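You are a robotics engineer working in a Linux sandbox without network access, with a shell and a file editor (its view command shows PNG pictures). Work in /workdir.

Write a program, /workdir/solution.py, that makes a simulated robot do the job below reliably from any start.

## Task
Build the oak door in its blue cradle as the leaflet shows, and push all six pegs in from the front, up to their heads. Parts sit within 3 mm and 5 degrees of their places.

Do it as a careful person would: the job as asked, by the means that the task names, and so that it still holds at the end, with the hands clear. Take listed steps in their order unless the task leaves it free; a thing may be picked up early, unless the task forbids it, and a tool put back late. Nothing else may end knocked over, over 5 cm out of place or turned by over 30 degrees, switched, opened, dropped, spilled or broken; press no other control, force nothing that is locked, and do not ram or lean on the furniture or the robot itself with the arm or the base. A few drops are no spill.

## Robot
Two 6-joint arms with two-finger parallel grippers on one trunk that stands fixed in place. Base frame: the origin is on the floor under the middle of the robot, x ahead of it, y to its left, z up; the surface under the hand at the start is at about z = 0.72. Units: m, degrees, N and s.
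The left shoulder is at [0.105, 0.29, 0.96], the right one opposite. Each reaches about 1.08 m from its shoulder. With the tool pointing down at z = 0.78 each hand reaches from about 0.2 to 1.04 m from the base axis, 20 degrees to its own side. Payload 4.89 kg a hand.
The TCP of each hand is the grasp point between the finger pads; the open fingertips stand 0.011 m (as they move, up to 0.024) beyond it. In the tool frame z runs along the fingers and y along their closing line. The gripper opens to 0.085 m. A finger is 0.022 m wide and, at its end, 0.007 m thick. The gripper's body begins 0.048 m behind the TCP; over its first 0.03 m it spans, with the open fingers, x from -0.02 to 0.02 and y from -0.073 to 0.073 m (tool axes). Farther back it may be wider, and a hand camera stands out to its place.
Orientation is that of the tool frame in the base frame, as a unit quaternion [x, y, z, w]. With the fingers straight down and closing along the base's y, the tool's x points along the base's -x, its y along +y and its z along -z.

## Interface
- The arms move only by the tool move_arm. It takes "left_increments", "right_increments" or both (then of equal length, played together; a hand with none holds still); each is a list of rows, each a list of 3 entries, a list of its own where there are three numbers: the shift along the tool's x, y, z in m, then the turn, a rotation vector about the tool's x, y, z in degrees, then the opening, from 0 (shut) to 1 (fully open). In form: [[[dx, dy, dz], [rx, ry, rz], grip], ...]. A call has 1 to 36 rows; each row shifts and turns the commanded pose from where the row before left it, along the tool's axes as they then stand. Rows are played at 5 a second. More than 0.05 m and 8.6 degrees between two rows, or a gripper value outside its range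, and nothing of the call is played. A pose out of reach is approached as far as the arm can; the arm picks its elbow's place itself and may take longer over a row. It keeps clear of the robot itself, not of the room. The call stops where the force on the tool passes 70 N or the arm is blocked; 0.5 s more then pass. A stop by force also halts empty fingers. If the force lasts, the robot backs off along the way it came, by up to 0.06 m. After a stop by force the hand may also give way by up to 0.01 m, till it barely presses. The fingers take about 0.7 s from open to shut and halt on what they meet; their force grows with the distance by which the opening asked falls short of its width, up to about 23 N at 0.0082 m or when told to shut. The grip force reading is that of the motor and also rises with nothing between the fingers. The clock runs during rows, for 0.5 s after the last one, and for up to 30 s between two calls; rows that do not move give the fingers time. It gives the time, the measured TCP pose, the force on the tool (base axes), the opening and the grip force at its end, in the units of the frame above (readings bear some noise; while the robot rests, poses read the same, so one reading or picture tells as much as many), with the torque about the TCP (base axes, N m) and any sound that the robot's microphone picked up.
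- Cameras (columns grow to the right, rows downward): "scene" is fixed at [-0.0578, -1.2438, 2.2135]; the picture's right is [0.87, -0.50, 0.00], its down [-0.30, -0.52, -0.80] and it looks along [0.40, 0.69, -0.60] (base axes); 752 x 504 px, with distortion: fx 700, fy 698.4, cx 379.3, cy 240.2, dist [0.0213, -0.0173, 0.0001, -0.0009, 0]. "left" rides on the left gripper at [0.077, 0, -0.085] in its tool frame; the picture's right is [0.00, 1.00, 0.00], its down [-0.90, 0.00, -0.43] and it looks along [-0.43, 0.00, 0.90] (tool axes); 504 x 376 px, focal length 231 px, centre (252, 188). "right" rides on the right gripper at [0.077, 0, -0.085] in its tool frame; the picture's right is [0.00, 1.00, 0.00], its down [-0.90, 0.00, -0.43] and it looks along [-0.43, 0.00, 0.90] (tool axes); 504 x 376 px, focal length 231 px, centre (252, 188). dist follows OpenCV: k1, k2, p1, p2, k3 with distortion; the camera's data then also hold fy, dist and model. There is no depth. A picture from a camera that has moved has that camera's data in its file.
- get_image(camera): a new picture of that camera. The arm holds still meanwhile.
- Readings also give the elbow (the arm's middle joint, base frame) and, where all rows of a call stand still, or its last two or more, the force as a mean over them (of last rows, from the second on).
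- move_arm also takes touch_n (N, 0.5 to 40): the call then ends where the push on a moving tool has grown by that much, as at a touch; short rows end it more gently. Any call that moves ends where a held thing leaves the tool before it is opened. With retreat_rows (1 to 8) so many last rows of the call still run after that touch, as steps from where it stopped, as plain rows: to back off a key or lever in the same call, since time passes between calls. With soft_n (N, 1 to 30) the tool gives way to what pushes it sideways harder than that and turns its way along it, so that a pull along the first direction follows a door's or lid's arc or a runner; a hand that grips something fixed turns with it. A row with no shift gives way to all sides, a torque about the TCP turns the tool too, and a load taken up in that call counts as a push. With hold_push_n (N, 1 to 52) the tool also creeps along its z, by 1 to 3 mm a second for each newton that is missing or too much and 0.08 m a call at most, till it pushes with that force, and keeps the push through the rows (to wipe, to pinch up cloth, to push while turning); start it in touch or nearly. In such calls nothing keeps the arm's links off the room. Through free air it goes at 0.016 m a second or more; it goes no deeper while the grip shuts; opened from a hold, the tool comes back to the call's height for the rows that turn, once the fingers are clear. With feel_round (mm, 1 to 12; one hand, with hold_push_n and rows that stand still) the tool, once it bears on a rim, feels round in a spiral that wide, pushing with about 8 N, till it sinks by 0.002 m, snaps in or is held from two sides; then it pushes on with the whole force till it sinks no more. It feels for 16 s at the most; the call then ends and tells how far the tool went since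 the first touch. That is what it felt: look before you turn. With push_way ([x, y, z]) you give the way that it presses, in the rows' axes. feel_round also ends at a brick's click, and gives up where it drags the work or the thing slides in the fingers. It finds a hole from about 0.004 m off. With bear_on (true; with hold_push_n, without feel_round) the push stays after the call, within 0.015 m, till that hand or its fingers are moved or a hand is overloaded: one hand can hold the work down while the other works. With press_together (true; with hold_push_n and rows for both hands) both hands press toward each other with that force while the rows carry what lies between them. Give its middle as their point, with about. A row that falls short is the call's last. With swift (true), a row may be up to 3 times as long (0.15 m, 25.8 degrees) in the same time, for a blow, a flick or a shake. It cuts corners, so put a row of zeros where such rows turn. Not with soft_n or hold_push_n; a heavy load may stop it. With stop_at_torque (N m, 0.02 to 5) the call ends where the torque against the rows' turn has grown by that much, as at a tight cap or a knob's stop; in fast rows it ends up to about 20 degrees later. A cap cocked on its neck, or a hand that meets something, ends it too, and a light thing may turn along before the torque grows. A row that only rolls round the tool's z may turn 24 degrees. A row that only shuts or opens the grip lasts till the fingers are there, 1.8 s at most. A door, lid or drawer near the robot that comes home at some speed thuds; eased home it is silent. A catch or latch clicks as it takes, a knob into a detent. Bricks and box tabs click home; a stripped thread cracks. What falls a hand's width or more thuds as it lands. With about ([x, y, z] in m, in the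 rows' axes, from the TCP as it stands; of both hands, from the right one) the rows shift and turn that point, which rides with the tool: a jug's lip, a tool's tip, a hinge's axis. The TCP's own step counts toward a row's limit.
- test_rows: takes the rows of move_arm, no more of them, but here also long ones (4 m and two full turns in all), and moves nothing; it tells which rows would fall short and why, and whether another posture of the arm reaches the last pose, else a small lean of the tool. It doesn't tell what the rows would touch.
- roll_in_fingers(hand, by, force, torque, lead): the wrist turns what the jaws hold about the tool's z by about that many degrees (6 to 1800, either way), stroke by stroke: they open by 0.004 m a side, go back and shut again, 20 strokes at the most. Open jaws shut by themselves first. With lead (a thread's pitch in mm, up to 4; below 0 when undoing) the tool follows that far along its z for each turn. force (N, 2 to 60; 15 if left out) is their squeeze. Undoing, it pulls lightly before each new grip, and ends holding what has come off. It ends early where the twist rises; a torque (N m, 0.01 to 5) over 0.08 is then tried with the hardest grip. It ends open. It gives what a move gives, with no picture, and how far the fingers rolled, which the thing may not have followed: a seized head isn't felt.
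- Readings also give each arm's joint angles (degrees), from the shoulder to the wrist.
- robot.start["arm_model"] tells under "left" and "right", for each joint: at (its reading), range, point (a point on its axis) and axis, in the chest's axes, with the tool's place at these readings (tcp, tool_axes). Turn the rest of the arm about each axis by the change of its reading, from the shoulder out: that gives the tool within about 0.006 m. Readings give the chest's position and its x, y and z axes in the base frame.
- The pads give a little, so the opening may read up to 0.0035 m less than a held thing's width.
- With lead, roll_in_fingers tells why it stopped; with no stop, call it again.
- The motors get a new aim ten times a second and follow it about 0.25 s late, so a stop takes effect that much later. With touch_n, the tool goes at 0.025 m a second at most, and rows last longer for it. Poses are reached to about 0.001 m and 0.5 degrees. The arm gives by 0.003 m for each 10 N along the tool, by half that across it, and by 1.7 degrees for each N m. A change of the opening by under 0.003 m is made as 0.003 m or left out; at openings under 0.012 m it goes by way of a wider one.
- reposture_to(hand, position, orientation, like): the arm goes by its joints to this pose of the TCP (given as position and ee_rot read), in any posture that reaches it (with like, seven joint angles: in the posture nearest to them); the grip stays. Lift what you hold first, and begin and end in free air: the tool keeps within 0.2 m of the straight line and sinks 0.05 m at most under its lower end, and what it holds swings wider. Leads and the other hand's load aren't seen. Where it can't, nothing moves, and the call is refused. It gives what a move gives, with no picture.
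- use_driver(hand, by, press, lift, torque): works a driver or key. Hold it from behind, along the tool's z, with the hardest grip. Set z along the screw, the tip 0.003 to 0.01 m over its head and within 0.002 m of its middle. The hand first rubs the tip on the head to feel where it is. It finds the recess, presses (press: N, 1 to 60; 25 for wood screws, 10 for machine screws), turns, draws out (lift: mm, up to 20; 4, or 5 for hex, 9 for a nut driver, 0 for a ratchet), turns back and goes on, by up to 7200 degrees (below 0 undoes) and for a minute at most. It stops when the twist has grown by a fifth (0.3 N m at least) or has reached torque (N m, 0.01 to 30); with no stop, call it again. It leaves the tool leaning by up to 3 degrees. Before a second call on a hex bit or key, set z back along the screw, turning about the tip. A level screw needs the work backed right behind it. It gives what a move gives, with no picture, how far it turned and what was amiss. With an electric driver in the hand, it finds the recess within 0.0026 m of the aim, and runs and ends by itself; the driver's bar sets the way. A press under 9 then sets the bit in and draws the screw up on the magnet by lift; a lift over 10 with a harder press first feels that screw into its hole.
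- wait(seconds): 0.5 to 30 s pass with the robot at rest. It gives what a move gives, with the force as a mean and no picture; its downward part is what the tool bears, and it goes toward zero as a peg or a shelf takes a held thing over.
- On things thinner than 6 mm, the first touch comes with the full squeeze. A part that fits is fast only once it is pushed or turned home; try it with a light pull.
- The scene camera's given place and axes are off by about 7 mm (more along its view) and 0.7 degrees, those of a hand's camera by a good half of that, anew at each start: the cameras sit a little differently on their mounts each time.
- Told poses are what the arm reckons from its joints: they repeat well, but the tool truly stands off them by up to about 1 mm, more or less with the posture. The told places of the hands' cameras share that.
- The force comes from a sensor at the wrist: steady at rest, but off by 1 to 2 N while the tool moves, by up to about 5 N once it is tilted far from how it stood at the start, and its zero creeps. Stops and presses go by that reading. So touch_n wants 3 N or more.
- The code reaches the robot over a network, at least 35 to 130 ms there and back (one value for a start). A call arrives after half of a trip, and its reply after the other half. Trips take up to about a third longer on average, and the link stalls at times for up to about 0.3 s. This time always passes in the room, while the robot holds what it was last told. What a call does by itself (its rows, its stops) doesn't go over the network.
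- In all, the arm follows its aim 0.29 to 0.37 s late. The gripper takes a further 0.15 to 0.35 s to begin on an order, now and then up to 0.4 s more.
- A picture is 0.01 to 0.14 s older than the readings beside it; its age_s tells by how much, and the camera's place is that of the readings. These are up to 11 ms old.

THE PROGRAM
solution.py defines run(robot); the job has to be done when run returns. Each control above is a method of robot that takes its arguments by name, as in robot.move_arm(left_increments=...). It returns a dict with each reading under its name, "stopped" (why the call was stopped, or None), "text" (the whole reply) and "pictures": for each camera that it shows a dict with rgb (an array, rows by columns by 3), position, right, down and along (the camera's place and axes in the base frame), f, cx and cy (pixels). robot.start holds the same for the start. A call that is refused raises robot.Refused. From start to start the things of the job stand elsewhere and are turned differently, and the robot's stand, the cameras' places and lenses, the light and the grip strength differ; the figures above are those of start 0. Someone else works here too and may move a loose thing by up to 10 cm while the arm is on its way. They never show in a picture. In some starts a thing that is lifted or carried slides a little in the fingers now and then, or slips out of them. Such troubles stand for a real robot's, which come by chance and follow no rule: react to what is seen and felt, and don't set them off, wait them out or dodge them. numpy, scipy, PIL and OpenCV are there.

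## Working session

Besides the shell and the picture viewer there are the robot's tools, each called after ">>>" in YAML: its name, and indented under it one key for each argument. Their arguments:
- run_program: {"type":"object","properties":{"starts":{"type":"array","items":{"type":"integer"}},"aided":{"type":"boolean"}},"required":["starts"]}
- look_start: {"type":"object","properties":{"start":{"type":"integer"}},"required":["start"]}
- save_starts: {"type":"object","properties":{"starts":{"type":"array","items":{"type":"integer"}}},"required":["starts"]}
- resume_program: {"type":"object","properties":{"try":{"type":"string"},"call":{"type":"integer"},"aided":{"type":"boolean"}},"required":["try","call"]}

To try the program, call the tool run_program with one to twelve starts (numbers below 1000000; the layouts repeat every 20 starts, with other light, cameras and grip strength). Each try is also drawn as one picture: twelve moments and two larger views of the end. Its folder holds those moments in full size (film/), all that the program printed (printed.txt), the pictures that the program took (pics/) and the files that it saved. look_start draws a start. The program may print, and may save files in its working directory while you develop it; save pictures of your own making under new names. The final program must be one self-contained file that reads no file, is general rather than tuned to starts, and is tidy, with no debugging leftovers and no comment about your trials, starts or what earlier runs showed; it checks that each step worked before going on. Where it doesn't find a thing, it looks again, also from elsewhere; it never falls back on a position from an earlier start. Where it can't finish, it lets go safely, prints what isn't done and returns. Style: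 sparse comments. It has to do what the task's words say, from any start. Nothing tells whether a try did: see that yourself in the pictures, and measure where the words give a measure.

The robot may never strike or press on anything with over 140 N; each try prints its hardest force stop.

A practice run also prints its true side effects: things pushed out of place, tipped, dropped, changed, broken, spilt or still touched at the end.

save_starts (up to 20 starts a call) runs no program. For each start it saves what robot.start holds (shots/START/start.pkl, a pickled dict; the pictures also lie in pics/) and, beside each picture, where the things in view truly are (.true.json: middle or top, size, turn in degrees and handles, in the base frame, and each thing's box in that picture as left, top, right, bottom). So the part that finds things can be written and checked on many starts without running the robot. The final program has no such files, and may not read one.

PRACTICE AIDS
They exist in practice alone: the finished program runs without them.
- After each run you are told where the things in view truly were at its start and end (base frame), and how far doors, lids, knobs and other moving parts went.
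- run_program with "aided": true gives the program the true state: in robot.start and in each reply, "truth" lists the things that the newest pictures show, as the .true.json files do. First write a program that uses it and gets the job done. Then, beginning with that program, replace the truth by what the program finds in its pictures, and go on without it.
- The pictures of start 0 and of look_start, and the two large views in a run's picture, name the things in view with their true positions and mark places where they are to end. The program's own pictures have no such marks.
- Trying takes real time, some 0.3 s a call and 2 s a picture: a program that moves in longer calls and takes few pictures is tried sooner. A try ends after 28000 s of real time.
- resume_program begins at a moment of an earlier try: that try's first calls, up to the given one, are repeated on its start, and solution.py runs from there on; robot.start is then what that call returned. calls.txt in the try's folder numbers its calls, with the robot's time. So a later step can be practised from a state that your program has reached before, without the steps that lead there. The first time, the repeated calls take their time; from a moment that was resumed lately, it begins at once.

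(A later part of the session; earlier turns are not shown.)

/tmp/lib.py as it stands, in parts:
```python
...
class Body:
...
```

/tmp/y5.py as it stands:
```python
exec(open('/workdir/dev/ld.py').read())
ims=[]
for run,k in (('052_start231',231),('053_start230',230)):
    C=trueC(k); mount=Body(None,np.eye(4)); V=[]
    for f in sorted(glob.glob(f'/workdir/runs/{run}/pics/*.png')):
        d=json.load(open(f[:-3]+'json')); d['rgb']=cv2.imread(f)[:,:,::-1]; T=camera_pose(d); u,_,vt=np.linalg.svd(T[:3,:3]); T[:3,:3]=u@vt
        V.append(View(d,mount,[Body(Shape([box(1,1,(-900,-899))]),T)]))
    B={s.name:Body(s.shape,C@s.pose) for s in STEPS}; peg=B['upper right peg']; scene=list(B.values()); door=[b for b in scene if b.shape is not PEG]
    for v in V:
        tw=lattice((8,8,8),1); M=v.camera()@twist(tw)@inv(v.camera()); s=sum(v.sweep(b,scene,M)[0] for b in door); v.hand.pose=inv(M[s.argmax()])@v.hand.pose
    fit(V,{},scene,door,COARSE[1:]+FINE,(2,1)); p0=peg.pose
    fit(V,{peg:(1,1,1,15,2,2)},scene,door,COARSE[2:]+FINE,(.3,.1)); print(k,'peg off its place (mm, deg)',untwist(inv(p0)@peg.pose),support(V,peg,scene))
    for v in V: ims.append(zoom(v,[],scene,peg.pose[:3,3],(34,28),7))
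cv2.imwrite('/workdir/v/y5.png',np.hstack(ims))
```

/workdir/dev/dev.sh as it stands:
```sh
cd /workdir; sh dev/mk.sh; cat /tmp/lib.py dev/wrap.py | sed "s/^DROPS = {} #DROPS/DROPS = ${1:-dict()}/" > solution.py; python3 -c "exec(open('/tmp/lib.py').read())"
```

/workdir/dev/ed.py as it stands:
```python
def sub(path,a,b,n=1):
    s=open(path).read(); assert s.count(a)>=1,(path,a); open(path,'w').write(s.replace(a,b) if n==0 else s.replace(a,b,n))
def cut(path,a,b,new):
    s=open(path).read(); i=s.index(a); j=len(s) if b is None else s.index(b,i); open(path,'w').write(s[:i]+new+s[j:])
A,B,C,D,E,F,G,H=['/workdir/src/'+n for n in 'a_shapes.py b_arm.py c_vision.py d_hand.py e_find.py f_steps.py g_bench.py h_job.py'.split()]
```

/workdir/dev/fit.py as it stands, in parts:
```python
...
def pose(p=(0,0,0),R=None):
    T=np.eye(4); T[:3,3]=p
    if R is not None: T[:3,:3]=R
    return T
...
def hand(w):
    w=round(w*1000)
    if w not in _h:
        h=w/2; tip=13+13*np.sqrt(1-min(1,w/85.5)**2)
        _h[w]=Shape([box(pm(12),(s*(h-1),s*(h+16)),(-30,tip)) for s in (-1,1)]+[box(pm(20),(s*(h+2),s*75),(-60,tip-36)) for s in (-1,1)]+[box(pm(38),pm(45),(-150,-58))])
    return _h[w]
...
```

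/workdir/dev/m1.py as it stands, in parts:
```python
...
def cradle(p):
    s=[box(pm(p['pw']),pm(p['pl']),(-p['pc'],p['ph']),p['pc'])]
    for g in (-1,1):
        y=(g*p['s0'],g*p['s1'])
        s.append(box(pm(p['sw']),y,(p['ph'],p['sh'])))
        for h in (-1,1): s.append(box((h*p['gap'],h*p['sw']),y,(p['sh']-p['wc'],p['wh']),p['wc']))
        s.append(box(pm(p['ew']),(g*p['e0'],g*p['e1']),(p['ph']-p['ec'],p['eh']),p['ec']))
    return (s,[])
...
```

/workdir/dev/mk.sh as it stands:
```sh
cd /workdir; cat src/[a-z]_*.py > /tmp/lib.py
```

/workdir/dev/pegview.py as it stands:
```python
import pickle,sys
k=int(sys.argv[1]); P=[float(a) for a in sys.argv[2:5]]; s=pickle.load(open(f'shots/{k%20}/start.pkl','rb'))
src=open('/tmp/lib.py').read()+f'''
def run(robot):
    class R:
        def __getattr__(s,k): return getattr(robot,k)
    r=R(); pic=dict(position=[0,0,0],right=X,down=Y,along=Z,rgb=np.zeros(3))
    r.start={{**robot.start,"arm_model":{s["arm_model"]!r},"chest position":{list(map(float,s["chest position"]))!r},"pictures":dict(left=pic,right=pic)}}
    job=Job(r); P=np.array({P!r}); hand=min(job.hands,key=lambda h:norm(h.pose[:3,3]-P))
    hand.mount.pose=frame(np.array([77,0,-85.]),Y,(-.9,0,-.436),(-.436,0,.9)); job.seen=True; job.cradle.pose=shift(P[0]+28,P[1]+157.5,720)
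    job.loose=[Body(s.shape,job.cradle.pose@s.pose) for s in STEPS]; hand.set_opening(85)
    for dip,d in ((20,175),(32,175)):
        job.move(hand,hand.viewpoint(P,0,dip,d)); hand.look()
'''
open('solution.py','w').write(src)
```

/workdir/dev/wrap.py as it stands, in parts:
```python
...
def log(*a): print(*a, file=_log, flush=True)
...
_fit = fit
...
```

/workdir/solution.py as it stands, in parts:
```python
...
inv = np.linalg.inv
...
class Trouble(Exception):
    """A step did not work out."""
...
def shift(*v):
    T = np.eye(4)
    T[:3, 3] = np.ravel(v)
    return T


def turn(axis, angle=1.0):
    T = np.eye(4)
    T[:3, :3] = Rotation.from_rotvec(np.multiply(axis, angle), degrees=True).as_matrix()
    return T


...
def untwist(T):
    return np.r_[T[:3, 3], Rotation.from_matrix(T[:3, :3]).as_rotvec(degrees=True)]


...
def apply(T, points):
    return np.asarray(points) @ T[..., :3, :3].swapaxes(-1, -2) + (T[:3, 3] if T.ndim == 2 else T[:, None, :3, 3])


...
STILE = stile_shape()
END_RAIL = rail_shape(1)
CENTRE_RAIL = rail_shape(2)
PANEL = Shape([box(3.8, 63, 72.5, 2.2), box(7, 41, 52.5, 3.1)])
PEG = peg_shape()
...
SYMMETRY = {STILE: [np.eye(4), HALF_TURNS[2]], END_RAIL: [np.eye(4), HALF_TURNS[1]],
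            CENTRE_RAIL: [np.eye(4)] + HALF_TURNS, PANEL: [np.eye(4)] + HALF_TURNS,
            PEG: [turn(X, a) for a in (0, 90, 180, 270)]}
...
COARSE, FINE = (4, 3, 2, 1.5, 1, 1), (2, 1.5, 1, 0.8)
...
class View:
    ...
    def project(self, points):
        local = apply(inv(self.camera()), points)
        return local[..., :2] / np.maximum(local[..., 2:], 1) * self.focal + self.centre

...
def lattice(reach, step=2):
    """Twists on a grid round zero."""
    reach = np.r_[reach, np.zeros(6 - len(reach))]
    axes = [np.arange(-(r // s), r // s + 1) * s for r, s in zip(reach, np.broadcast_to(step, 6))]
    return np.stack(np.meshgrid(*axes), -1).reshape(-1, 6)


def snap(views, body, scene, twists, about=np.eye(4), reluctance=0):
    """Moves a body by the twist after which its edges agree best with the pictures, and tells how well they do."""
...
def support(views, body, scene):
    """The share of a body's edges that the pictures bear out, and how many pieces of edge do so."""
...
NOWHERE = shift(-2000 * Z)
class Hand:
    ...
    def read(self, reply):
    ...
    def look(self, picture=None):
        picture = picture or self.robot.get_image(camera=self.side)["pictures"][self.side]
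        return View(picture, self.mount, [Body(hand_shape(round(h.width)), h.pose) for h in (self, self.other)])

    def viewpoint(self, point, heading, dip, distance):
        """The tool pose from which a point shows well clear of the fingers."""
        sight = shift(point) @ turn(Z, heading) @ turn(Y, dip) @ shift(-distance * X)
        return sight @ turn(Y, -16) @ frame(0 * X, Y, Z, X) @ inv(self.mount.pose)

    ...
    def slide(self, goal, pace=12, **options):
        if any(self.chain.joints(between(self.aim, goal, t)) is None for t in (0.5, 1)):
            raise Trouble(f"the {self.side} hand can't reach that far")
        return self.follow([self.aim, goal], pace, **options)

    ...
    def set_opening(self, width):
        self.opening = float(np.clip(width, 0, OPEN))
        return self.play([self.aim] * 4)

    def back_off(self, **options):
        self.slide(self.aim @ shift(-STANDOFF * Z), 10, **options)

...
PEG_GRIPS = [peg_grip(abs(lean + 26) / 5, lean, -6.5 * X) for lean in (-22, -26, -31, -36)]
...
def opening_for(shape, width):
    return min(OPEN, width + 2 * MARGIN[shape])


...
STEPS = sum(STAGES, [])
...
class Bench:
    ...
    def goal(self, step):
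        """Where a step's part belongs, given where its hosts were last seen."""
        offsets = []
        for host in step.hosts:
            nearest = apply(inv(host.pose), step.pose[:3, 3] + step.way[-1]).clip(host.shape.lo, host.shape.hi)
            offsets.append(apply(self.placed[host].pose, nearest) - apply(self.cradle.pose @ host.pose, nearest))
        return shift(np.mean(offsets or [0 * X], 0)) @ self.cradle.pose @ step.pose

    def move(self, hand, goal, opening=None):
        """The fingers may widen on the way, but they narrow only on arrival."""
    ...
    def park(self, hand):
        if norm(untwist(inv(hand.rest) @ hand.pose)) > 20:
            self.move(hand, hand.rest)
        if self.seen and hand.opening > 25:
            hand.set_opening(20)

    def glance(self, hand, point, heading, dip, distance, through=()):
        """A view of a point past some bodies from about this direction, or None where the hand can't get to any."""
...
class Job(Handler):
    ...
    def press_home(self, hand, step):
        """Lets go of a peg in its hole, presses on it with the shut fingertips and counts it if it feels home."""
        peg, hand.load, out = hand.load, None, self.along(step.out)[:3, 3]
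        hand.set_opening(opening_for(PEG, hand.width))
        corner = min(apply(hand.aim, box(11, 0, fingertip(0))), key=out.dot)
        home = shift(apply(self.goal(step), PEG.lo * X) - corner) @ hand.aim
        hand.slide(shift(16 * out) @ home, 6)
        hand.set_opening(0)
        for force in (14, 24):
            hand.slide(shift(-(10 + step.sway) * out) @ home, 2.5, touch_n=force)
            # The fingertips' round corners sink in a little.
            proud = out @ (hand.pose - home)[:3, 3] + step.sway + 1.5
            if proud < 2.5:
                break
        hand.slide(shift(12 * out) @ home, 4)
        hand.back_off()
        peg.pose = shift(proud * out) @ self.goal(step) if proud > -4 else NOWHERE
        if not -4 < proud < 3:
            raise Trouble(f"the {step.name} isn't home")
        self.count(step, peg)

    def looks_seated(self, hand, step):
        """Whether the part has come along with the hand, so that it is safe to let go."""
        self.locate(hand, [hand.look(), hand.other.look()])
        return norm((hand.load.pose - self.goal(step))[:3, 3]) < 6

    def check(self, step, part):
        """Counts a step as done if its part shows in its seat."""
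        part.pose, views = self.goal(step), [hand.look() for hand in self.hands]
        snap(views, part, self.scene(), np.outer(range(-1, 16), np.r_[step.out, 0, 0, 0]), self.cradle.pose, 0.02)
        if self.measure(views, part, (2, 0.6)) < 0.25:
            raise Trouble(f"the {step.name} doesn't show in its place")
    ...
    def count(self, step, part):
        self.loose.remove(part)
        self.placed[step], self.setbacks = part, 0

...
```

```bash
cd /workdir; sed -n '370,389p;484,503p' runs/046_start213/log.txt | cut -c1-175; grep -n -B1 -A3 "^PEG_GRIPS" /tmp/lib.py; sed -n '/^def grip(/,/^$/p;/^def fingertip/,/^$/p' /tmp/lib.py; grep -n "^MARGIN" /tmp/lib.py
```

```text
== place lower left peg left z [ 0.43  0.   -0.9 ] cam [-0.9  -0.   -0.43]
   #335 t777 l n5 at [-215.3 -235.   105.7] err [-0.3  0.4  0. ] 0.5° F [ 2.3 -0.2  0.6] w10.5  
   #336 t781 l n19 at [-207.7  157.1   41.9] err [-0.4 -0.4 -0. ] 0.5° F [ 1.9 -0.1  1.4] w10.5  
  trace040 score 4.77 [-180.4  157.3   24.6    0.5    1.9    0.1] moved [-0.  -0.  -0.4  0.   2.  -0. ]
   #338 t783 l n6 at [-137.9  157.9   94.4] err [-0.   0.4  0. ] 0.4° F [ 1.4 -0.3  0.9] w10.5  
   #339 t785 l n5 at [-74.3 157.7  94.5] err [0.1 0.2 0.1] 0.1° F [ 1.9 -0.2  0.8] w10.5  
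  fit041 stile [ 0.   0.2 72.5  0.   0.1 -0. ] moved [ 0.   0.2  0.   0.   0.1 -0. ] sup [[0.77, 25.93]]
   #341 t786 l n3 at [-74.3 157.7  94.7] err [0.1 0.1 0.2] 0.1° F [ 1.5 -0.4  0.9] w10.5 {'touch_n': 6} 
   #342 t788 l n7 at [-63.  157.4  94.1] err [-0.6 -0.2 -0.4] 0.1° F [ 1.8 -0.2  1.4] w10.5 {'touch_n': 6} 
   #343 t792 l n14 at [-34.4 157.7  94.5] err [-1.6  0.1  0. ] 0.3° F [-3.   0.9  1.6] w10.5 {'touch_n': 6} 
   #344 t793 l n3 at [-34.2 157.8  94.5] err [-2.4  0.2  0. ] 0.4° F [-5.7  1.1  1.1] w10.5 {'touch_n': 10} 
  INSERT lower left peg ok goal [ -8.4 157.7  78.1] part [ -6.3 157.8  78. ]
   #345 t795 l n4 at [-34.2 157.8  94.5] err [-2.4  0.2  0. ] 0.4° F [ 1.9 -0.3  0.6] w22.4  
   #346 t798 l n8 at [-64.6 157.   94.8] err [ 0.2 -0.8  0.5] 0.3° F [ 2.5 -0.1  1.2] w22.4  
   #347 t800 l n4 at [-65.  157.7  94.5] err [-0.2 -0.1  0.2] 0.3° F [ 2.4 -0.1  1.1] w0.0  
   #348 t802 l n13 at [-47.6 157.4  94.1] err [-8.8 -0.4 -0.2] 0.3° F [0.  0.2 1. ] w0.0 {'touch_n': 14} stopped in row 11 (left hand): the force on the tool changed by as muc
  felt lower left peg 14 [ 1.2 -0.4 -0.3] F [0.  0.2 1. ]
   #349 t804 l n6 at [-60.4 157.7  95.4] err [ 0.4 -0.1  1.1] 0.2° F [2.2 0.2 0.6] w0.0  
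   #350 t806 l n7 at [-81.2 157.7 134.6] err [ 0.5 -0.1  0.4] 0.4° F [ 2.5 -0.5  0.6] w0.0  
  CHECK lower left peg ok
== place upper centre peg left z [ 0.43  0.   -0.9 ] cam [-0.9  -0.   -0.43]
   #429 t974 l n13 at [-227.2 -187.1  189.2] err [ 0.9 -0.3  0.4] 0.3° F [2.2 0.2 0.8] w10.5  
   #430 t977 l n12 at [-205.9    0.3   42.7] err [1.1 0.3 0.6] 0.3° F [ 1.7 -0.2  1.1] w10.5  
  trace052 score 4.80 [-178.5    0.3   25.7    0.2    2.7   -0.2] moved [ 0.5 -0.   0.1  0.   2.5 -0. ]
   #432 t980 l n12 at [-138.2    0.   258.1] err [-0.   0.   0.4] 0.4° F [2.2 0.3 1. ] w10.5  
   #433 t982 l n5 at [-74.9   0.5 257.4] err [-0.2  0.5 -0.3] 0.4° F [1.9 0.3 1.2] w10.5  
  fit053 stile [-0.6  0.1 72.4 -0.   0.3  0. ] moved [-0.6  0.1 -0.1 -0.   0.3  0. ] sup [[0.67, 74.32]]
   #435 t983 l n3 at [-74.8  -0.4 257.4] err [ 0.3 -0.4 -0.7] 0.4° F [2.7 0.5 1.2] w10.5 {'touch_n': 6} 
   #436 t985 l n7 at [-63.5   0.2 258.1] err [-0.4  0.2 -0. ] 0.4° F [2.3 0.2 0.9] w10.5 {'touch_n': 6} 
   #437 t989 l n20 at [-26.4  -0.3 258. ] err [-7.8 -0.3 -0.1] 0.2° F [0.5 0.3 0.9] w10.5 {'touch_n': 6} stopped in row 18 (left hand): the force on the tool changed by as muc
   #438 t991 l n5 at [-25.9  -0.3 258.4] err [-6.8 -0.   0.4] 0.3° F [-1.  -0.3  0.3] w10.5 {'touch_n': 10} stopped in row 4 (left hand): the force on the tool changed by as m
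  INSERT upper centre peg ok goal [ -8.8   0.2 241.9] part [  2.3  -0.2 242.1]
   #439 t992 l n4 at [-25.2  -0.6 258. ] err [ 0.7 -0.3 -0.4] 0.1° F [2.1 0.8 0.7] w22.4  
   #440 t995 l n9 at [-64.3   0.5 257.1] err [ 1.   0.3 -0.9] 0.1° F [2.3 0.5 1.4] w22.4  
   #441 t997 l n4 at [-64.3   0.5 257.1] err [ 1.   0.3 -0.9] 0.4° F [3.1 0.4 1.4] w0.0  
   #442 t1000 l n17 at [-38.7  -0.  258.3] err [-9.4 -0.3  0.3] 0.4° F [-2.8  1.2  2.8] w0.0 {'touch_n': 14} stopped in row 15 (left hand): the force on the tool changed by as
  felt upper centre peg 14 [10.5 -0.2  0.3] F [-2.8  1.2  2.8]
   #443 t1002 l n8 at [-60.4   0.3 257.3] err [ 0.9  0.1 -0.7] 0.3° F [2.5 0.4 0.9] w0.0  
   #444 t1004 l n7 at [-81.7   0.7 296.6] err [ 0.7  0.4 -1.1] 0.2° F [2.4 0.1 1. ] w0.0  
  CHECK upper centre peg ok
1118-    for lean in range(-70, 31, 10) for flip in SIDES for height in (46, 54)]
1119:PEG_GRIPS = [peg_grip(abs(lean + 26) / 5, lean, -6.5 * X) for lean in (-22, -26, -31, -36)]
1120:PEG_GRIPS += [peg_grip(5, lean, (-4.5, 0, height)) for lean, height in ((-22, 4.4), (-26, 5.8))]
1121-
1122-# Grips with which a part goes to its seat, for a part that faces as the door does.
1123-GRIPS = {shape: roomy(shape, grips) for shape, grips in (
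def fingertip(width):
    """How far the fingertips stand beyond the TCP."""
    return np.sqrt(57.2 ** 2 - (width / 2 - 5.5) ** 2) - 32.9

def grip(cost, axis, point, approach, flip, width, depth):
    """Fingers that close along the axis and reach past the point by depth; hold is the part in the tool frame."""
    tcp = point - approach * (fingertip(width) - depth)
    return Grip(cost, inv(frame(tcp, np.cross(axis * flip, approach), axis * flip, approach)), width)

1055:MARGIN = {STILE: 9, END_RAIL: 8, CENTRE_RAIL: 8, PANEL: 7, PEG: 6}
```

```bash
cd /workdir; python3 dev/pegview.py 231 812 142 962; python3 - <<'E'
s=open('solution.py').read()
s=s[:s.rindex("    for dip,d in")]+'''    step=STEPS[-1]; hold=PEG_GRIPS[1].hold
    seat=min((shift(-3*X)@job.cradle.pose@step.pose@inv(hold@same) for same in SYMMETRY[PEG]),key=lambda T:T[2,2]); job.loose.pop()
    for k in range(2):
        job.move(hand,shift(-30*X)@seat,22); hand.slide(seat,4,touch_n=5); hand.set_opening(0); print(hand.width,hand.force,(hand.pose-seat)[:3,3]); hand.set_opening(22); hand.slide(shift(-30*X)@seat,6); hand.set_opening(85)
        job.move(hand,hand.viewpoint(P,0,25,175)); hand.look()
'''
open('solution.py','w').write(s)
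E
```

```text
(no output)
```

>>> resume_program:
  try: "051_start231"
  call: 385

```text
start 231: the program ran to its end; ended at 925 s after 19 calls; force stops 0; side effects: none; picture: runs/054_start231/film.png
truly, at the start (base frame, m): grooved door stile middle [0.748, 0.276, 0.742], turned -100.0 degrees; grooved door stile middle [0.625, 0.219, 0.742], turned -84.0 degrees; end door rail middle [0.66, 0.59, 0.823], turned -90.0 degrees; centre door rail middle [0.86, 0.59, 0.823], turned -90.0 degrees; end door rail middle [0.76, 0.59, 0.823], turned -90.0 degrees; raised door panel middle [0.79, -0.02, 0.798], turned -90.0 degrees; raised door panel middle [0.87, -0.02, 0.798], turned -90.0 degrees; square headed peg middle [0.691, 0.065, 0.753], turned -90.0 degrees; square headed peg middle [0.691, 0.027, 0.753], turned -90.0 degrees; square headed peg middle [0.691, -0.011, 0.753], turned -90.0 degrees; square headed peg middle [0.691, -0.049, 0.753], turned -90.0 degrees; square headed peg middle [0.691, -0.087, 0.753], turned -90.0 degrees; square headed peg middle [0.691, -0.125, 0.753], turned -90.0 degrees
truly, at the end (base frame, m): grooved door stile middle [0.84, 0.3, 0.792], turned -90.0 degrees; grooved door stile middle [0.84, 0.3, 0.967], turned -90.0 degrees; end door rail middle [0.84, 0.457, 0.88], turned -90.0 degrees; centre door rail middle [0.84, 0.3, 0.88], turned -90.0 degrees; end door rail middle [0.84, 0.142, 0.88], turned 90.0 degrees; raised door panel middle [0.84, 0.378, 0.879], turned -90.0 degrees; raised door panel middle [0.84, 0.22, 0.879], turned -90.0 degrees; square headed peg middle [0.832, 0.457, 0.798], turned -89.0 degrees; square headed peg middle [0.832, 0.142, 0.798], turned -90.0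 degrees; square headed peg middle [0.832, 0.3, 0.962], turned -91.0 degrees; square headed peg middle [0.832, 0.142, 0.962], turned -145.0 degrees; door leaflet middle [1.034, -0.025, 0.853], turned -87.0 degrees
10.3 [ 0.4  0.9 -0.5] [-0.06180462 -0.4         0.28335147]
10.3 [ 0.2  0.8 -0.9] [ 0.33819538 -0.1        -0.81664853]
```

```bash
cd /workdir; cp /tmp/solution_v15.py solution.py; export OMP_NUM_THREADS=1 OPENBLAS_NUM_THREADS=1; sed -i "s/(('052_start231',231),('053_start230',230))/(('054_start231',231),)/" /tmp/y5.py; python3 /tmp/y5.py
```

```text
231 peg off its place (mm, deg) [-0.3   0.13 -0.65  2.63 -0.06 -0.17] (np.float64(0.7615848890681582), np.float64(17.089379600818788))
```

View /workdir/v/y5.png

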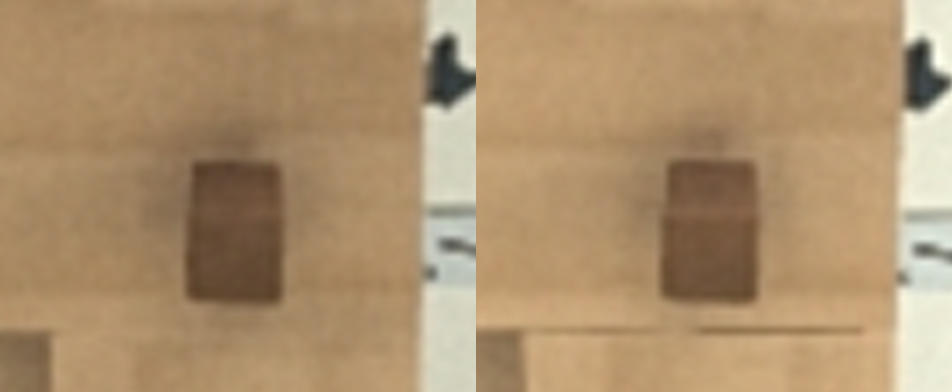

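```bash
cd /workdir; python3 - <<'E'
exec(open('dev/ed.py').read())
sub(H,'''        hand.slide(shift(12 * out) @ home, 4)
        hand.back_off()
        peg.pose = shift(proud * out) @ self.goal(step) if proud > -4 else NOWHERE
        if not -4 < proud < 3:
            raise Trouble(f"the {step.name} isn't home")
        self.count(step, peg)
''','''        hand.slide(shift(12 * out) @ home, 4)
        peg.pose = shift(proud * out) @ self.goal(step) if proud > -4 else NOWHERE
        if not -4 < proud < 3:
            hand.back_off()
            raise Trouble(f"the {step.name} isn't home")
        self.count(step, peg)
        self.square_up(hand, shift(-11 * out - 2 * Z) @ home)

    def square_up(self, hand, grasp):
        """Pressing may roll a peg in its hole; a pinch on its flats sets the head square again."""
        opening = opening_for(PEG, 10)
        hand.set_opening(opening)
        if not hand.slide(grasp, 4, touch_n=5):
            hand.set_opening(0)
            hand.set_opening(opening)
        hand.back_off()
''')
E
sh dev/dev.sh; cat >> solution.py <<'E'

_finish = Job.finish
def finish(self):
    _finish(self); log("== PHOTOS")
    for step in STEPS[-6:]:
        P = apply(self.cradle.pose @ step.pose, -19 * X); hand = self.hands[int(P[1] < 120)]; self.park(hand.other); hand.opening = 85
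        V = [v for v in (self.glance(hand, P, 0, dip, 180) for dip in (25, 35)) if v]
        if not V or step not in self.placed: continue
        scene = self.scene(); door = [b for b in scene if b.shape in (STILE, END_RAIL, CENTRE_RAIL, PANEL)]; peg = self.placed[step]; peg.pose = p0 = self.goal(step)
        _fit(V, {}, scene, door, COARSE[1:] + FINE, (1, .4)); best = []
        for r in range(-42, 45, 3):
            peg.pose = p0 @ turn(X, r); best.append((snap(V, peg, scene, lattice((0.6, 1.2, 1.2), .6)), r, peg.pose))
        peg.pose = max(best, key=lambda b: b[0])[2]; _fit(V, {peg: (1, 1, 1, 10, 2, 2)}, scene, door, FINE, (.3, .1))
        log("  ROLL", step.name, untwist(inv(p0) @ peg.pose).round(1), np.round(support(V, peg, scene), 2))
        cv2.imwrite("peg%d.png" % STEPS[-6:].index(step), cv2.rotate(cv2.resize(cv2.getRectSubPix(V[0].image.astype(np.uint8)[:, :, ::-1].copy(), (50, 44), tuple(map(float, V[0].project(P)))), None, fx=5, fy=5, interpolation=cv2.INTER_CUBIC), cv2.ROTATE_180))
    _finish(self)
Job.finish = finish
E
python3 -c "exec(open('solution.py').read().replace('log.txt','/tmp/l.txt'))" && echo ok
```

```text
ok
```

>>> run_program:
  starts: [241,244,245]
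  aided: false

```text
start 241: the program ran to its end; ended at 871 s after 407 calls; force stops 0; side effects: none; picture: runs/055_start241/film.png
truly, at the start (base frame, m): grooved door stile middle [0.738, 0.156, 0.742], turned -104.0 degrees; grooved door stile middle [0.619, 0.093, 0.742], turned -101.0 degrees; end door rail middle [0.66, 0.39, 0.823], turned -90.0 degrees; centre door rail middle [0.86, 0.39, 0.823], turned -90.0 degrees; end door rail middle [0.76, 0.39, 0.823], turned -90.0 degrees; raised door panel middle [0.79, -0.22, 0.798], turned -90.0 degrees; raised door panel middle [0.87, -0.22, 0.798], turned -90.0 degrees; square headed peg middle [0.691, -0.135, 0.753], turned -90.0 degrees; square headed peg middle [0.691, -0.173, 0.753], turned -90.0 degrees; square headed peg middle [0.691, -0.211, 0.753], turned -90.0 degrees; square headed peg middle [0.691, -0.249, 0.753], turned -90.0 degrees; square headed peg middle [0.691, -0.287, 0.753], turned -90.0 degrees; square headed peg middle [0.691, -0.325, 0.753], turned -90.0 degrees
truly, at the end (base frame, m): grooved door stile middle [0.84, 0.1, 0.792], turned -90.0 degrees; grooved door stile middle [0.84, 0.1, 0.967], turned 90.0 degrees; end door rail middle [0.84, 0.258, 0.88], turned -90.0 degrees; centre door rail middle [0.84, 0.1, 0.88], turned -90.0 degrees; end door rail middle [0.84, -0.057, 0.88], turned 90.0 degrees; raised door panel middle [0.84, 0.178, 0.879], turned -90.0 degrees; raised door panel middle [0.84, 0.022, 0.879], turned -90.0 degrees; square headed peg middle [0.832, 0.257, 0.798], turned -89.0 degrees; square headed peg middle [0.832, 0.1, 0.798], turned -89.0 degrees; square headed peg middle [0.832, -0.058, 0.798], turned -89.0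 degrees; square headed peg middle [0.831, 0.258, 0.962], turned -92.0 degrees; square headed peg middle [0.832, 0.1, 0.962], turned -89.0 degrees; square headed peg middle [0.832, -0.057, 0.962], turned -89.0 degrees
The door is built and all six pegs are in.

start 244: the program ran to its end; ended at 941 s after 434 calls; force stops 0; side effects: none; picture: runs/055_start244/film.png
truly, at the start (base frame, m): grooved door stile middle [0.767, -0.119, 0.742], turned -91.0 degrees; grooved door stile middle [0.677, -0.142, 0.742], turned -85.0 degrees; end door rail middle [0.71, 0.14, 0.823], turned -90.0 degrees; centre door rail middle [0.91, 0.14, 0.823], turned -90.0 degrees; end door rail middle [0.81, 0.14, 0.823], turned -90.0 degrees; raised door panel middle [0.84, -0.47, 0.798], turned -90.0 degrees; raised door panel middle [0.92, -0.47, 0.798], turned -90.0 degrees; square headed peg middle [0.741, -0.385, 0.753], turned -90.0 degrees; square headed peg middle [0.741, -0.423, 0.753], turned -90.0 degrees; square headed peg middle [0.741, -0.461, 0.753], turned -90.0 degrees; square headed peg middle [0.741, -0.499, 0.753], turned -90.0 degrees; square headed peg middle [0.741, -0.537, 0.753], turned -90.0 degrees; square headed peg middle [0.741, -0.575, 0.753], turned -90.0 degrees
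truly, at the end (base frame, m): grooved door stile middle [0.89, -0.15, 0.792], turned -90.0 degrees; grooved door stile middle [0.89, -0.15, 0.967], turned 90.0 degrees; end door rail middle [0.89, 0.008, 0.88], turned -90.0 degrees; centre door rail middle [0.89, -0.15, 0.88], turned -90.0 degrees; end door rail middle [0.89, -0.307, 0.88], turned 90.0 degrees; raised door panel middle [0.89, -0.071, 0.879], turned 90.0 degrees; raised door panel middle [0.89, -0.229, 0.879], turned 90.0 degrees; square headed peg middle [0.882, 0.008, 0.798], turned -89.0 degrees; square headed peg middle [0.882, -0.15, 0.798], turned -89.0 degrees; square headed peg middle [0.882, -0.307, 0.798], turned -91.0 degrees; square headed peg middle [0.882, 0.008, 0.962], turned -90.0 degrees; square headed peg middle [0.882, -0.149, 0.962], turned -90.0 degrees; square headed peg middle [0.882, -0.307, 0.962], turned -90.0 degrees
The door is built and all six pegs are in.

start 245: the program ran to its end; ended at 867 s after 397 calls; force stops 0; side effects: none; picture: runs/055_start245/film.png
truly, at the start (base frame, m): grooved door stile middle [0.617, 0.467, 0.742], turned -91.0 degrees; grooved door stile middle [0.525, 0.415, 0.742], turned -75.0 degrees; end door rail middle [0.56, 0.69, 0.823], turned -90.0 degrees; centre door rail middle [0.76, 0.69, 0.823], turned -90.0 degrees; end door rail middle [0.66, 0.69, 0.823], turned -90.0 degrees; raised door panel middle [0.69, 0.08, 0.798], turned -90.0 degrees; raised door panel middle [0.77, 0.08, 0.798], turned -90.0 degrees; square headed peg middle [0.591, 0.165, 0.753], turned -90.0 degrees; square headed peg middle [0.591, 0.127, 0.753], turned -90.0 degrees; square headed peg middle [0.591, 0.089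, 0.753], turned -90.0 degrees; square headed peg middle [0.591, 0.051, 0.753], turned -90.0 degrees; square headed peg middle [0.591, 0.013, 0.753], turned -90.0 degrees; square headed peg middle [0.591, -0.025, 0.753], turned -90.0 degrees
truly, at the end (base frame, m): grooved door stile middle [0.74, 0.4, 0.792], turned -90.0 degrees; grooved door stile middle [0.74, 0.4, 0.967], turned -90.0 degrees; end door rail middle [0.74, 0.558, 0.88], turned -90.0 degrees; centre door rail middle [0.74, 0.4, 0.88], turned -90.0 degrees; end door rail middle [0.74, 0.242, 0.88], turned 90.0 degrees; raised door panel middle [0.74, 0.479, 0.879], turned -90.0 degrees; raised door panel middle [0.74, 0.323, 0.879], turned -90.0 degrees; square headed peg middle [0.732, 0.558, 0.798], turned -91.0 degrees; square headed peg middle [0.732, 0.4, 0.798], turned -90.0 degrees; square headed peg middle [0.732, 0.242, 0.798], turned -90.0 degrees; square headed peg middle [0.732, 0.558, 0.962], turned -92.0 degrees; square headed peg middle [0.732, 0.4, 0.962], turned -90.0 degrees; square headed peg middle [0.732, 0.243, 0.962], turned -90.0 degrees
The door is built and all six pegs are in.
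```

```bash
cd /workdir; cp /tmp/solution_v15.py solution.py; grep -h -E "ROLL|TROUBLE|Error" runs/055_*/log.txt | cut -c1-120; grep -h -A7 "felt upper centre" runs/055_start241/log.txt | cut -c1-150; python3 - <<'E'
import cv2,glob,numpy as np
cv2.imwrite('v/pegs.png',np.vstack([np.hstack([cv2.imread(f'{r}/peg{i}.png') if glob.glob(f'{r}/peg{i}.png') else np.zeros((220,250,3),np.uint8) for i in range(6)]) for r in sorted(glob.glob('runs/055_*'))]))
E
```

```text
  ROLL lower left peg [ 0.8  0.1 -0.   9.6 -0.   0.4] [ 0.68 14.96]
  ROLL lower centre peg [ 0.8  0.  -0.5  3.4  0.2  0.3] [ 0.83 18.08]
  ROLL lower right peg [ 0.6 -0.2 -0.7 11.1 -0.   0.6] [ 0.8  17.54]
  ROLL upper left peg [  0.5   0.8  -1.1 -10.1   0.3  -0.1] [ 0.64 13.91]
  ROLL upper centre peg [ 0.6  0.4 -0.6  2.8  0.4  0.3] [ 0.78 16.89]
  ROLL upper right peg [-0.7 -0.2 -0.1 -2.8  0.7 -0.2] [ 0.82 23.3 ]
  ROLL lower left peg [-0.6  0.1  0.  11.3  0.4  1. ] [ 0.83 24.29]
  ROLL lower centre peg [-0.7  0.3 -0.2  6.6  0.9  0.6] [ 0.81 23.09]
  ROLL lower right peg [ 0.   0.3 -0.6 -0.9  0.1 -0.9] [ 0.81 21.91]
  ROLL upper left peg [ -0.7   0.7  -0.3 -10.6   0.4  -0.1] [ 0.73 20.7 ]
  ROLL upper centre peg [ 0.7  1.  -0.6 -4.9  0.   0.1] [ 0.72 15.86]
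  ROLL upper right peg [-0.   0.1 -0.6 -0.7 -0.2 -0.1] [ 0.74 18.02]
  ROLL lower left peg [  0.6   0.6  -0.6 -11.5   0.1  -0.5] [ 0.71 15.58]
  ROLL lower centre peg [-0.1 -0.1 -0.6 -5.   0.5 -0.3] [ 0.75 21.43]
  ROLL lower right peg [ 0.1 -0.3 -0.5 -1.   0.3 -1. ] [ 0.76 18.64]
  ROLL upper left peg [ -0.    0.2  -0.8 -11.5   0.3  -0.8] [ 0.68 19.41]
  ROLL upper centre peg [  0.3   0.6  -1.  -12.5   0.2  -0.2] [ 0.63 13.75]
  ROLL upper right peg [ 0.   0.6 -0.5  3.6 -0.1  0.5] [ 0.71 20.36]
  felt upper centre peg 14 [11.2 -0.2 -0.2] F [-4.8 -0.2 -0.1]
   #341 t735 r n8 at [-60.   -0.4 256.7] err [ 1.3 -0.3 -1.3] 0.7° F [0.4 0.1 0.1] w0.0  
   #342 t737 r n4 at [-60.   -0.4 256.7] err [ 1.3 -0.3 -1.3] 0.7° F [0.4 0.4 0. ] w22.1  
   #343 t739 r n8 at [-36.6  -1.  254.9] err [ 1.7 -0.9 -1.1] 0.7° F [-0.3  0.6  0. ] w22.1 {'touch_n': 5} 
  felt upper centre peg 5 [12.9 -0.9 -2.9] F [-0.3  0.6  0. ]
   #344 t741 r n4 at [-36.7  -0.9 254.9] err [ 1.6 -0.8 -1.1] 0.7° F [-0.3  1.   0.1] w10.5  
   #345 t743 r n4 at [-36.7  -0.9 254.9] err [ 1.6 -0.8 -1.1] 0.7° F [-0.4  0.3  0.2] w22.1  
   #346 t745 r n7 at [-58.4  -0.2 295. ] err [ 1.1 -0.2 -0.8] 0.7° F [ 0.2  0.  -0.1] w22.5  
  CHECK upper centre peg ok
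== pick peg right  cost 2.5 w10 z [ 0.5  -0.   -0.87] cam [-0.87  0.   -0.5 ] real 483s
   #347 t748 r n10 at [-203.  -241.7  308.1] err [ 1.5 -1.5 -3.8] 0.9° F [0.4 0.7 0.1] w22.1  
   #348 t751 r n10 at [-199.6 -425.3   86.8] err [ 0.6 -0.3 -0.5] 0.2° F [0.1 0.8 0. ] w22.1  
```

View /workdir/v/pegs.png

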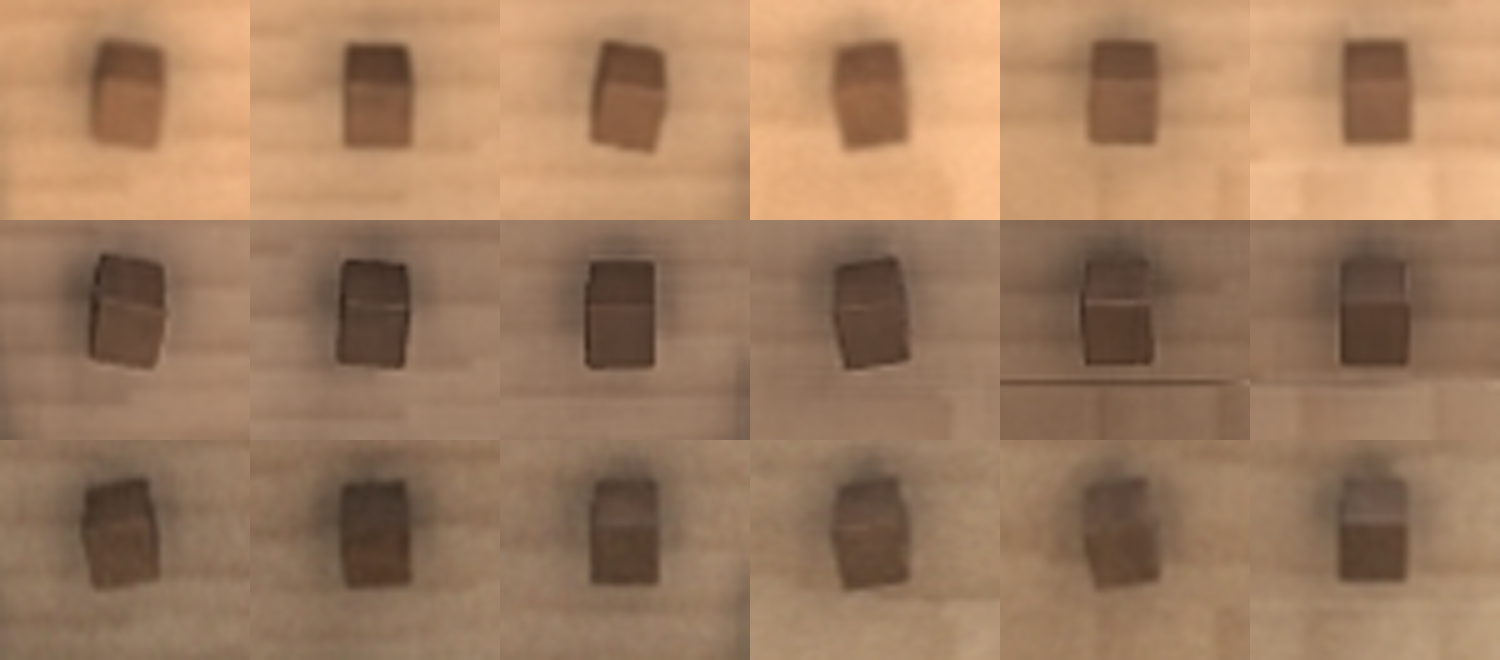

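```bash
cd /workdir; tail -1 runs/055_start244/calls.txt; cat > /tmp/x_roll.py <<'E'
def roll_of(self, hand, step):
    P = apply(self.cradle.pose @ step.pose, -19 * X); hand.opening = 85
    V = [self.glance(hand, P, 0, 25, 180)]; scene = self.scene(); door = [b for b in scene if b.shape in (STILE, END_RAIL, CENTRE_RAIL, PANEL)]; peg = self.placed[step]; peg.pose = p0 = self.goal(step)
    _fit(V, {}, scene, door, COARSE[1:] + FINE, (1, .4)); best = []
    for r in range(-42, 45, 3):
        peg.pose = p0 @ turn(X, r); best.append((snap(V, peg, scene, lattice((0.6, 1.2, 1.2), .6)), r, peg.pose))
    peg.pose = max(best, key=lambda b: b[0])[2]; _fit(V, {peg: (1, 1, 1, 10, 2, 2)}, scene, door, FINE, (.3, .1)); r = untwist(inv(p0) @ peg.pose)[3]; peg.pose = p0
    return round(float(r), 1)
def experiment(job):
    job.loose = []
    for step in STEPS[-6:]: job.placed[step] = Body(PEG, job.goal(step))
    hand = job.hands[1]; job.park(hand.other); steps = [STEPS[-6], STEPS[-5], STEPS[-3], STEPS[-2], STEPS[-1]]
    print("before", [roll_of(job, hand, s) for s in steps])
    for step in steps:
        seat = min((shift(-1 * X - 2 * Z) @ job.goal(step) @ inv(PEG_GRIPS[1].hold @ same) for same in SYMMETRY[PEG]), key=lambda T: T[2, 2])
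        job.move(hand, shift(-30 * X) @ seat, 22); job.square_up(hand, seat); print(step.name, "right after", roll_of(job, hand, step))
    for k in range(3):
        print("t=%.0f" % job.robot.wait(seconds=1)["clock"], [roll_of(job, hand, s) for s in steps]); job.robot.wait(seconds=30); job.robot.wait(seconds=30)
E
sed -i 's/hand = job.hands\[1\]; job.park/hand = job.hands[1]; [setattr(h, "aim", h.pose) or setattr(h, "load", None) for h in job.hands]; job.park/' /tmp/x_roll.py
S=$(ls runs/055_start244/state*.pkl | tail -1 | grep -o '[0-9]*\.pkl' | cut -d. -f1); python3 dev/res.py 055_start244 $S /tmp/x_roll.py; echo $S
```

```text
434 941.3 s move_arm
386
```

>>> resume_program:
  try: "055_start244"
  call: 434

```text
start 244: the program ran to its end; ended at 1276 s after 95 calls; force stops 0; side effects: none; picture: runs/056_start244/film.png
truly, at the start (base frame, m): grooved door stile middle [0.767, -0.119, 0.742], turned -91.0 degrees; grooved door stile middle [0.677, -0.142, 0.742], turned -85.0 degrees; end door rail middle [0.71, 0.14, 0.823], turned -90.0 degrees; centre door rail middle [0.91, 0.14, 0.823], turned -90.0 degrees; end door rail middle [0.81, 0.14, 0.823], turned -90.0 degrees; raised door panel middle [0.84, -0.47, 0.798], turned -90.0 degrees; raised door panel middle [0.92, -0.47, 0.798], turned -90.0 degrees; square headed peg middle [0.741, -0.385, 0.753], turned -90.0 degrees; square headed peg middle [0.741, -0.423, 0.753], turned -90.0 degrees; square headed peg middle [0.741, -0.461, 0.753], turned -90.0 degrees; square headed peg middle [0.741, -0.499, 0.753], turned -90.0 degrees; square headed peg middle [0.741, -0.537, 0.753], turned -90.0 degrees; square headed peg middle [0.741, -0.575, 0.753], turned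 -90.0 degrees
truly, at the end (base frame, m): grooved door stile middle [0.89, -0.15, 0.792], turned -90.0 degrees; grooved door stile middle [0.89, -0.15, 0.967], turned 90.0 degrees; end door rail middle [0.89, 0.008, 0.88], turned -90.0 degrees; centre door rail middle [0.89, -0.15, 0.88], turned -90.0 degrees; end door rail middle [0.89, -0.307, 0.88], turned 90.0 degrees; raised door panel middle [0.89, -0.071, 0.879], turned 90.0 degrees; raised door panel middle [0.89, -0.229, 0.879], turned 90.0 degrees; square headed peg middle [0.882, 0.008, 0.798], turned -91.0 degrees; square headed peg middle [0.882, -0.15, 0.798], turned -89.0 degrees; square headed peg middle [0.882, -0.307, 0.798], turned -91.0 degrees; square headed peg middle [0.882, -0.15, 0.962], turned -89.0 degrees; square headed peg middle [0.882, -0.307, 0.962], turned -90.0 degrees; door leaflet middle [1.051, -0.385, 0.853], turned -88.0 degrees
before [11.4, 4.6, -11.0, -0.9, 0.9]
lower left peg right after -1.5
lower centre peg right after -3.7
upper left peg right after -1.7
upper centre peg right after 0.1
upper right peg right after 0.5
t=1049 [-0.5, -3.0, -3.4, -0.1, -4.6]
t=1125 [-0.3, -3.0, -3.0, 1.6, -0.7]
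t=1201 [-0.6, -2.9, -2.7, -2.4, 0.4]
```

```bash
cd /workdir; cp /tmp/solution_v15.py solution.py
```

```text
(no output)
```

```bash
cd /workdir; ls; wc -l src/*.py; cat dev/mk.sh dev/dev.sh; diff -r src /tmp/src_v15
```

```text
dev
log.txt
pics
runs
shots
solution.py
src
start0
v
   248 src/a_shapes.py
   175 src/b_arm.py
   208 src/c_vision.py
   138 src/d_hand.py
   278 src/e_find.py
   181 src/f_steps.py
   183 src/g_bench.py
   625 src/h_job.py
  2036 total
cd /workdir; cat src/[a-z]_*.py > /tmp/lib.py
cd /workdir; sh dev/mk.sh; cat /tmp/lib.py dev/wrap.py | sed "s/^DROPS = {} #DROPS/DROPS = ${1:-dict()}/" > solution.py; python3 -c "exec(open('/tmp/lib.py').read())"
diff -r src/h_job.py /tmp/src_v15/h_job.py
522a523
>         hand.back_off()
525d525
<             hand.back_off()
528,537d527
<         self.square_up(hand, shift(-11 * out - 2 * Z) @ home)
< 
<     def square_up(self, hand, grasp):
<         """Pressing may roll a peg in its hole; a pinch on its flats sets the head square again."""
<         opening = opening_for(PEG, 10)
<         hand.set_opening(opening)
<         if not hand.slide(grasp, 4, touch_n=5):
<             hand.set_opening(0)
<             hand.set_opening(opening)
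<         hand.back_off()
```

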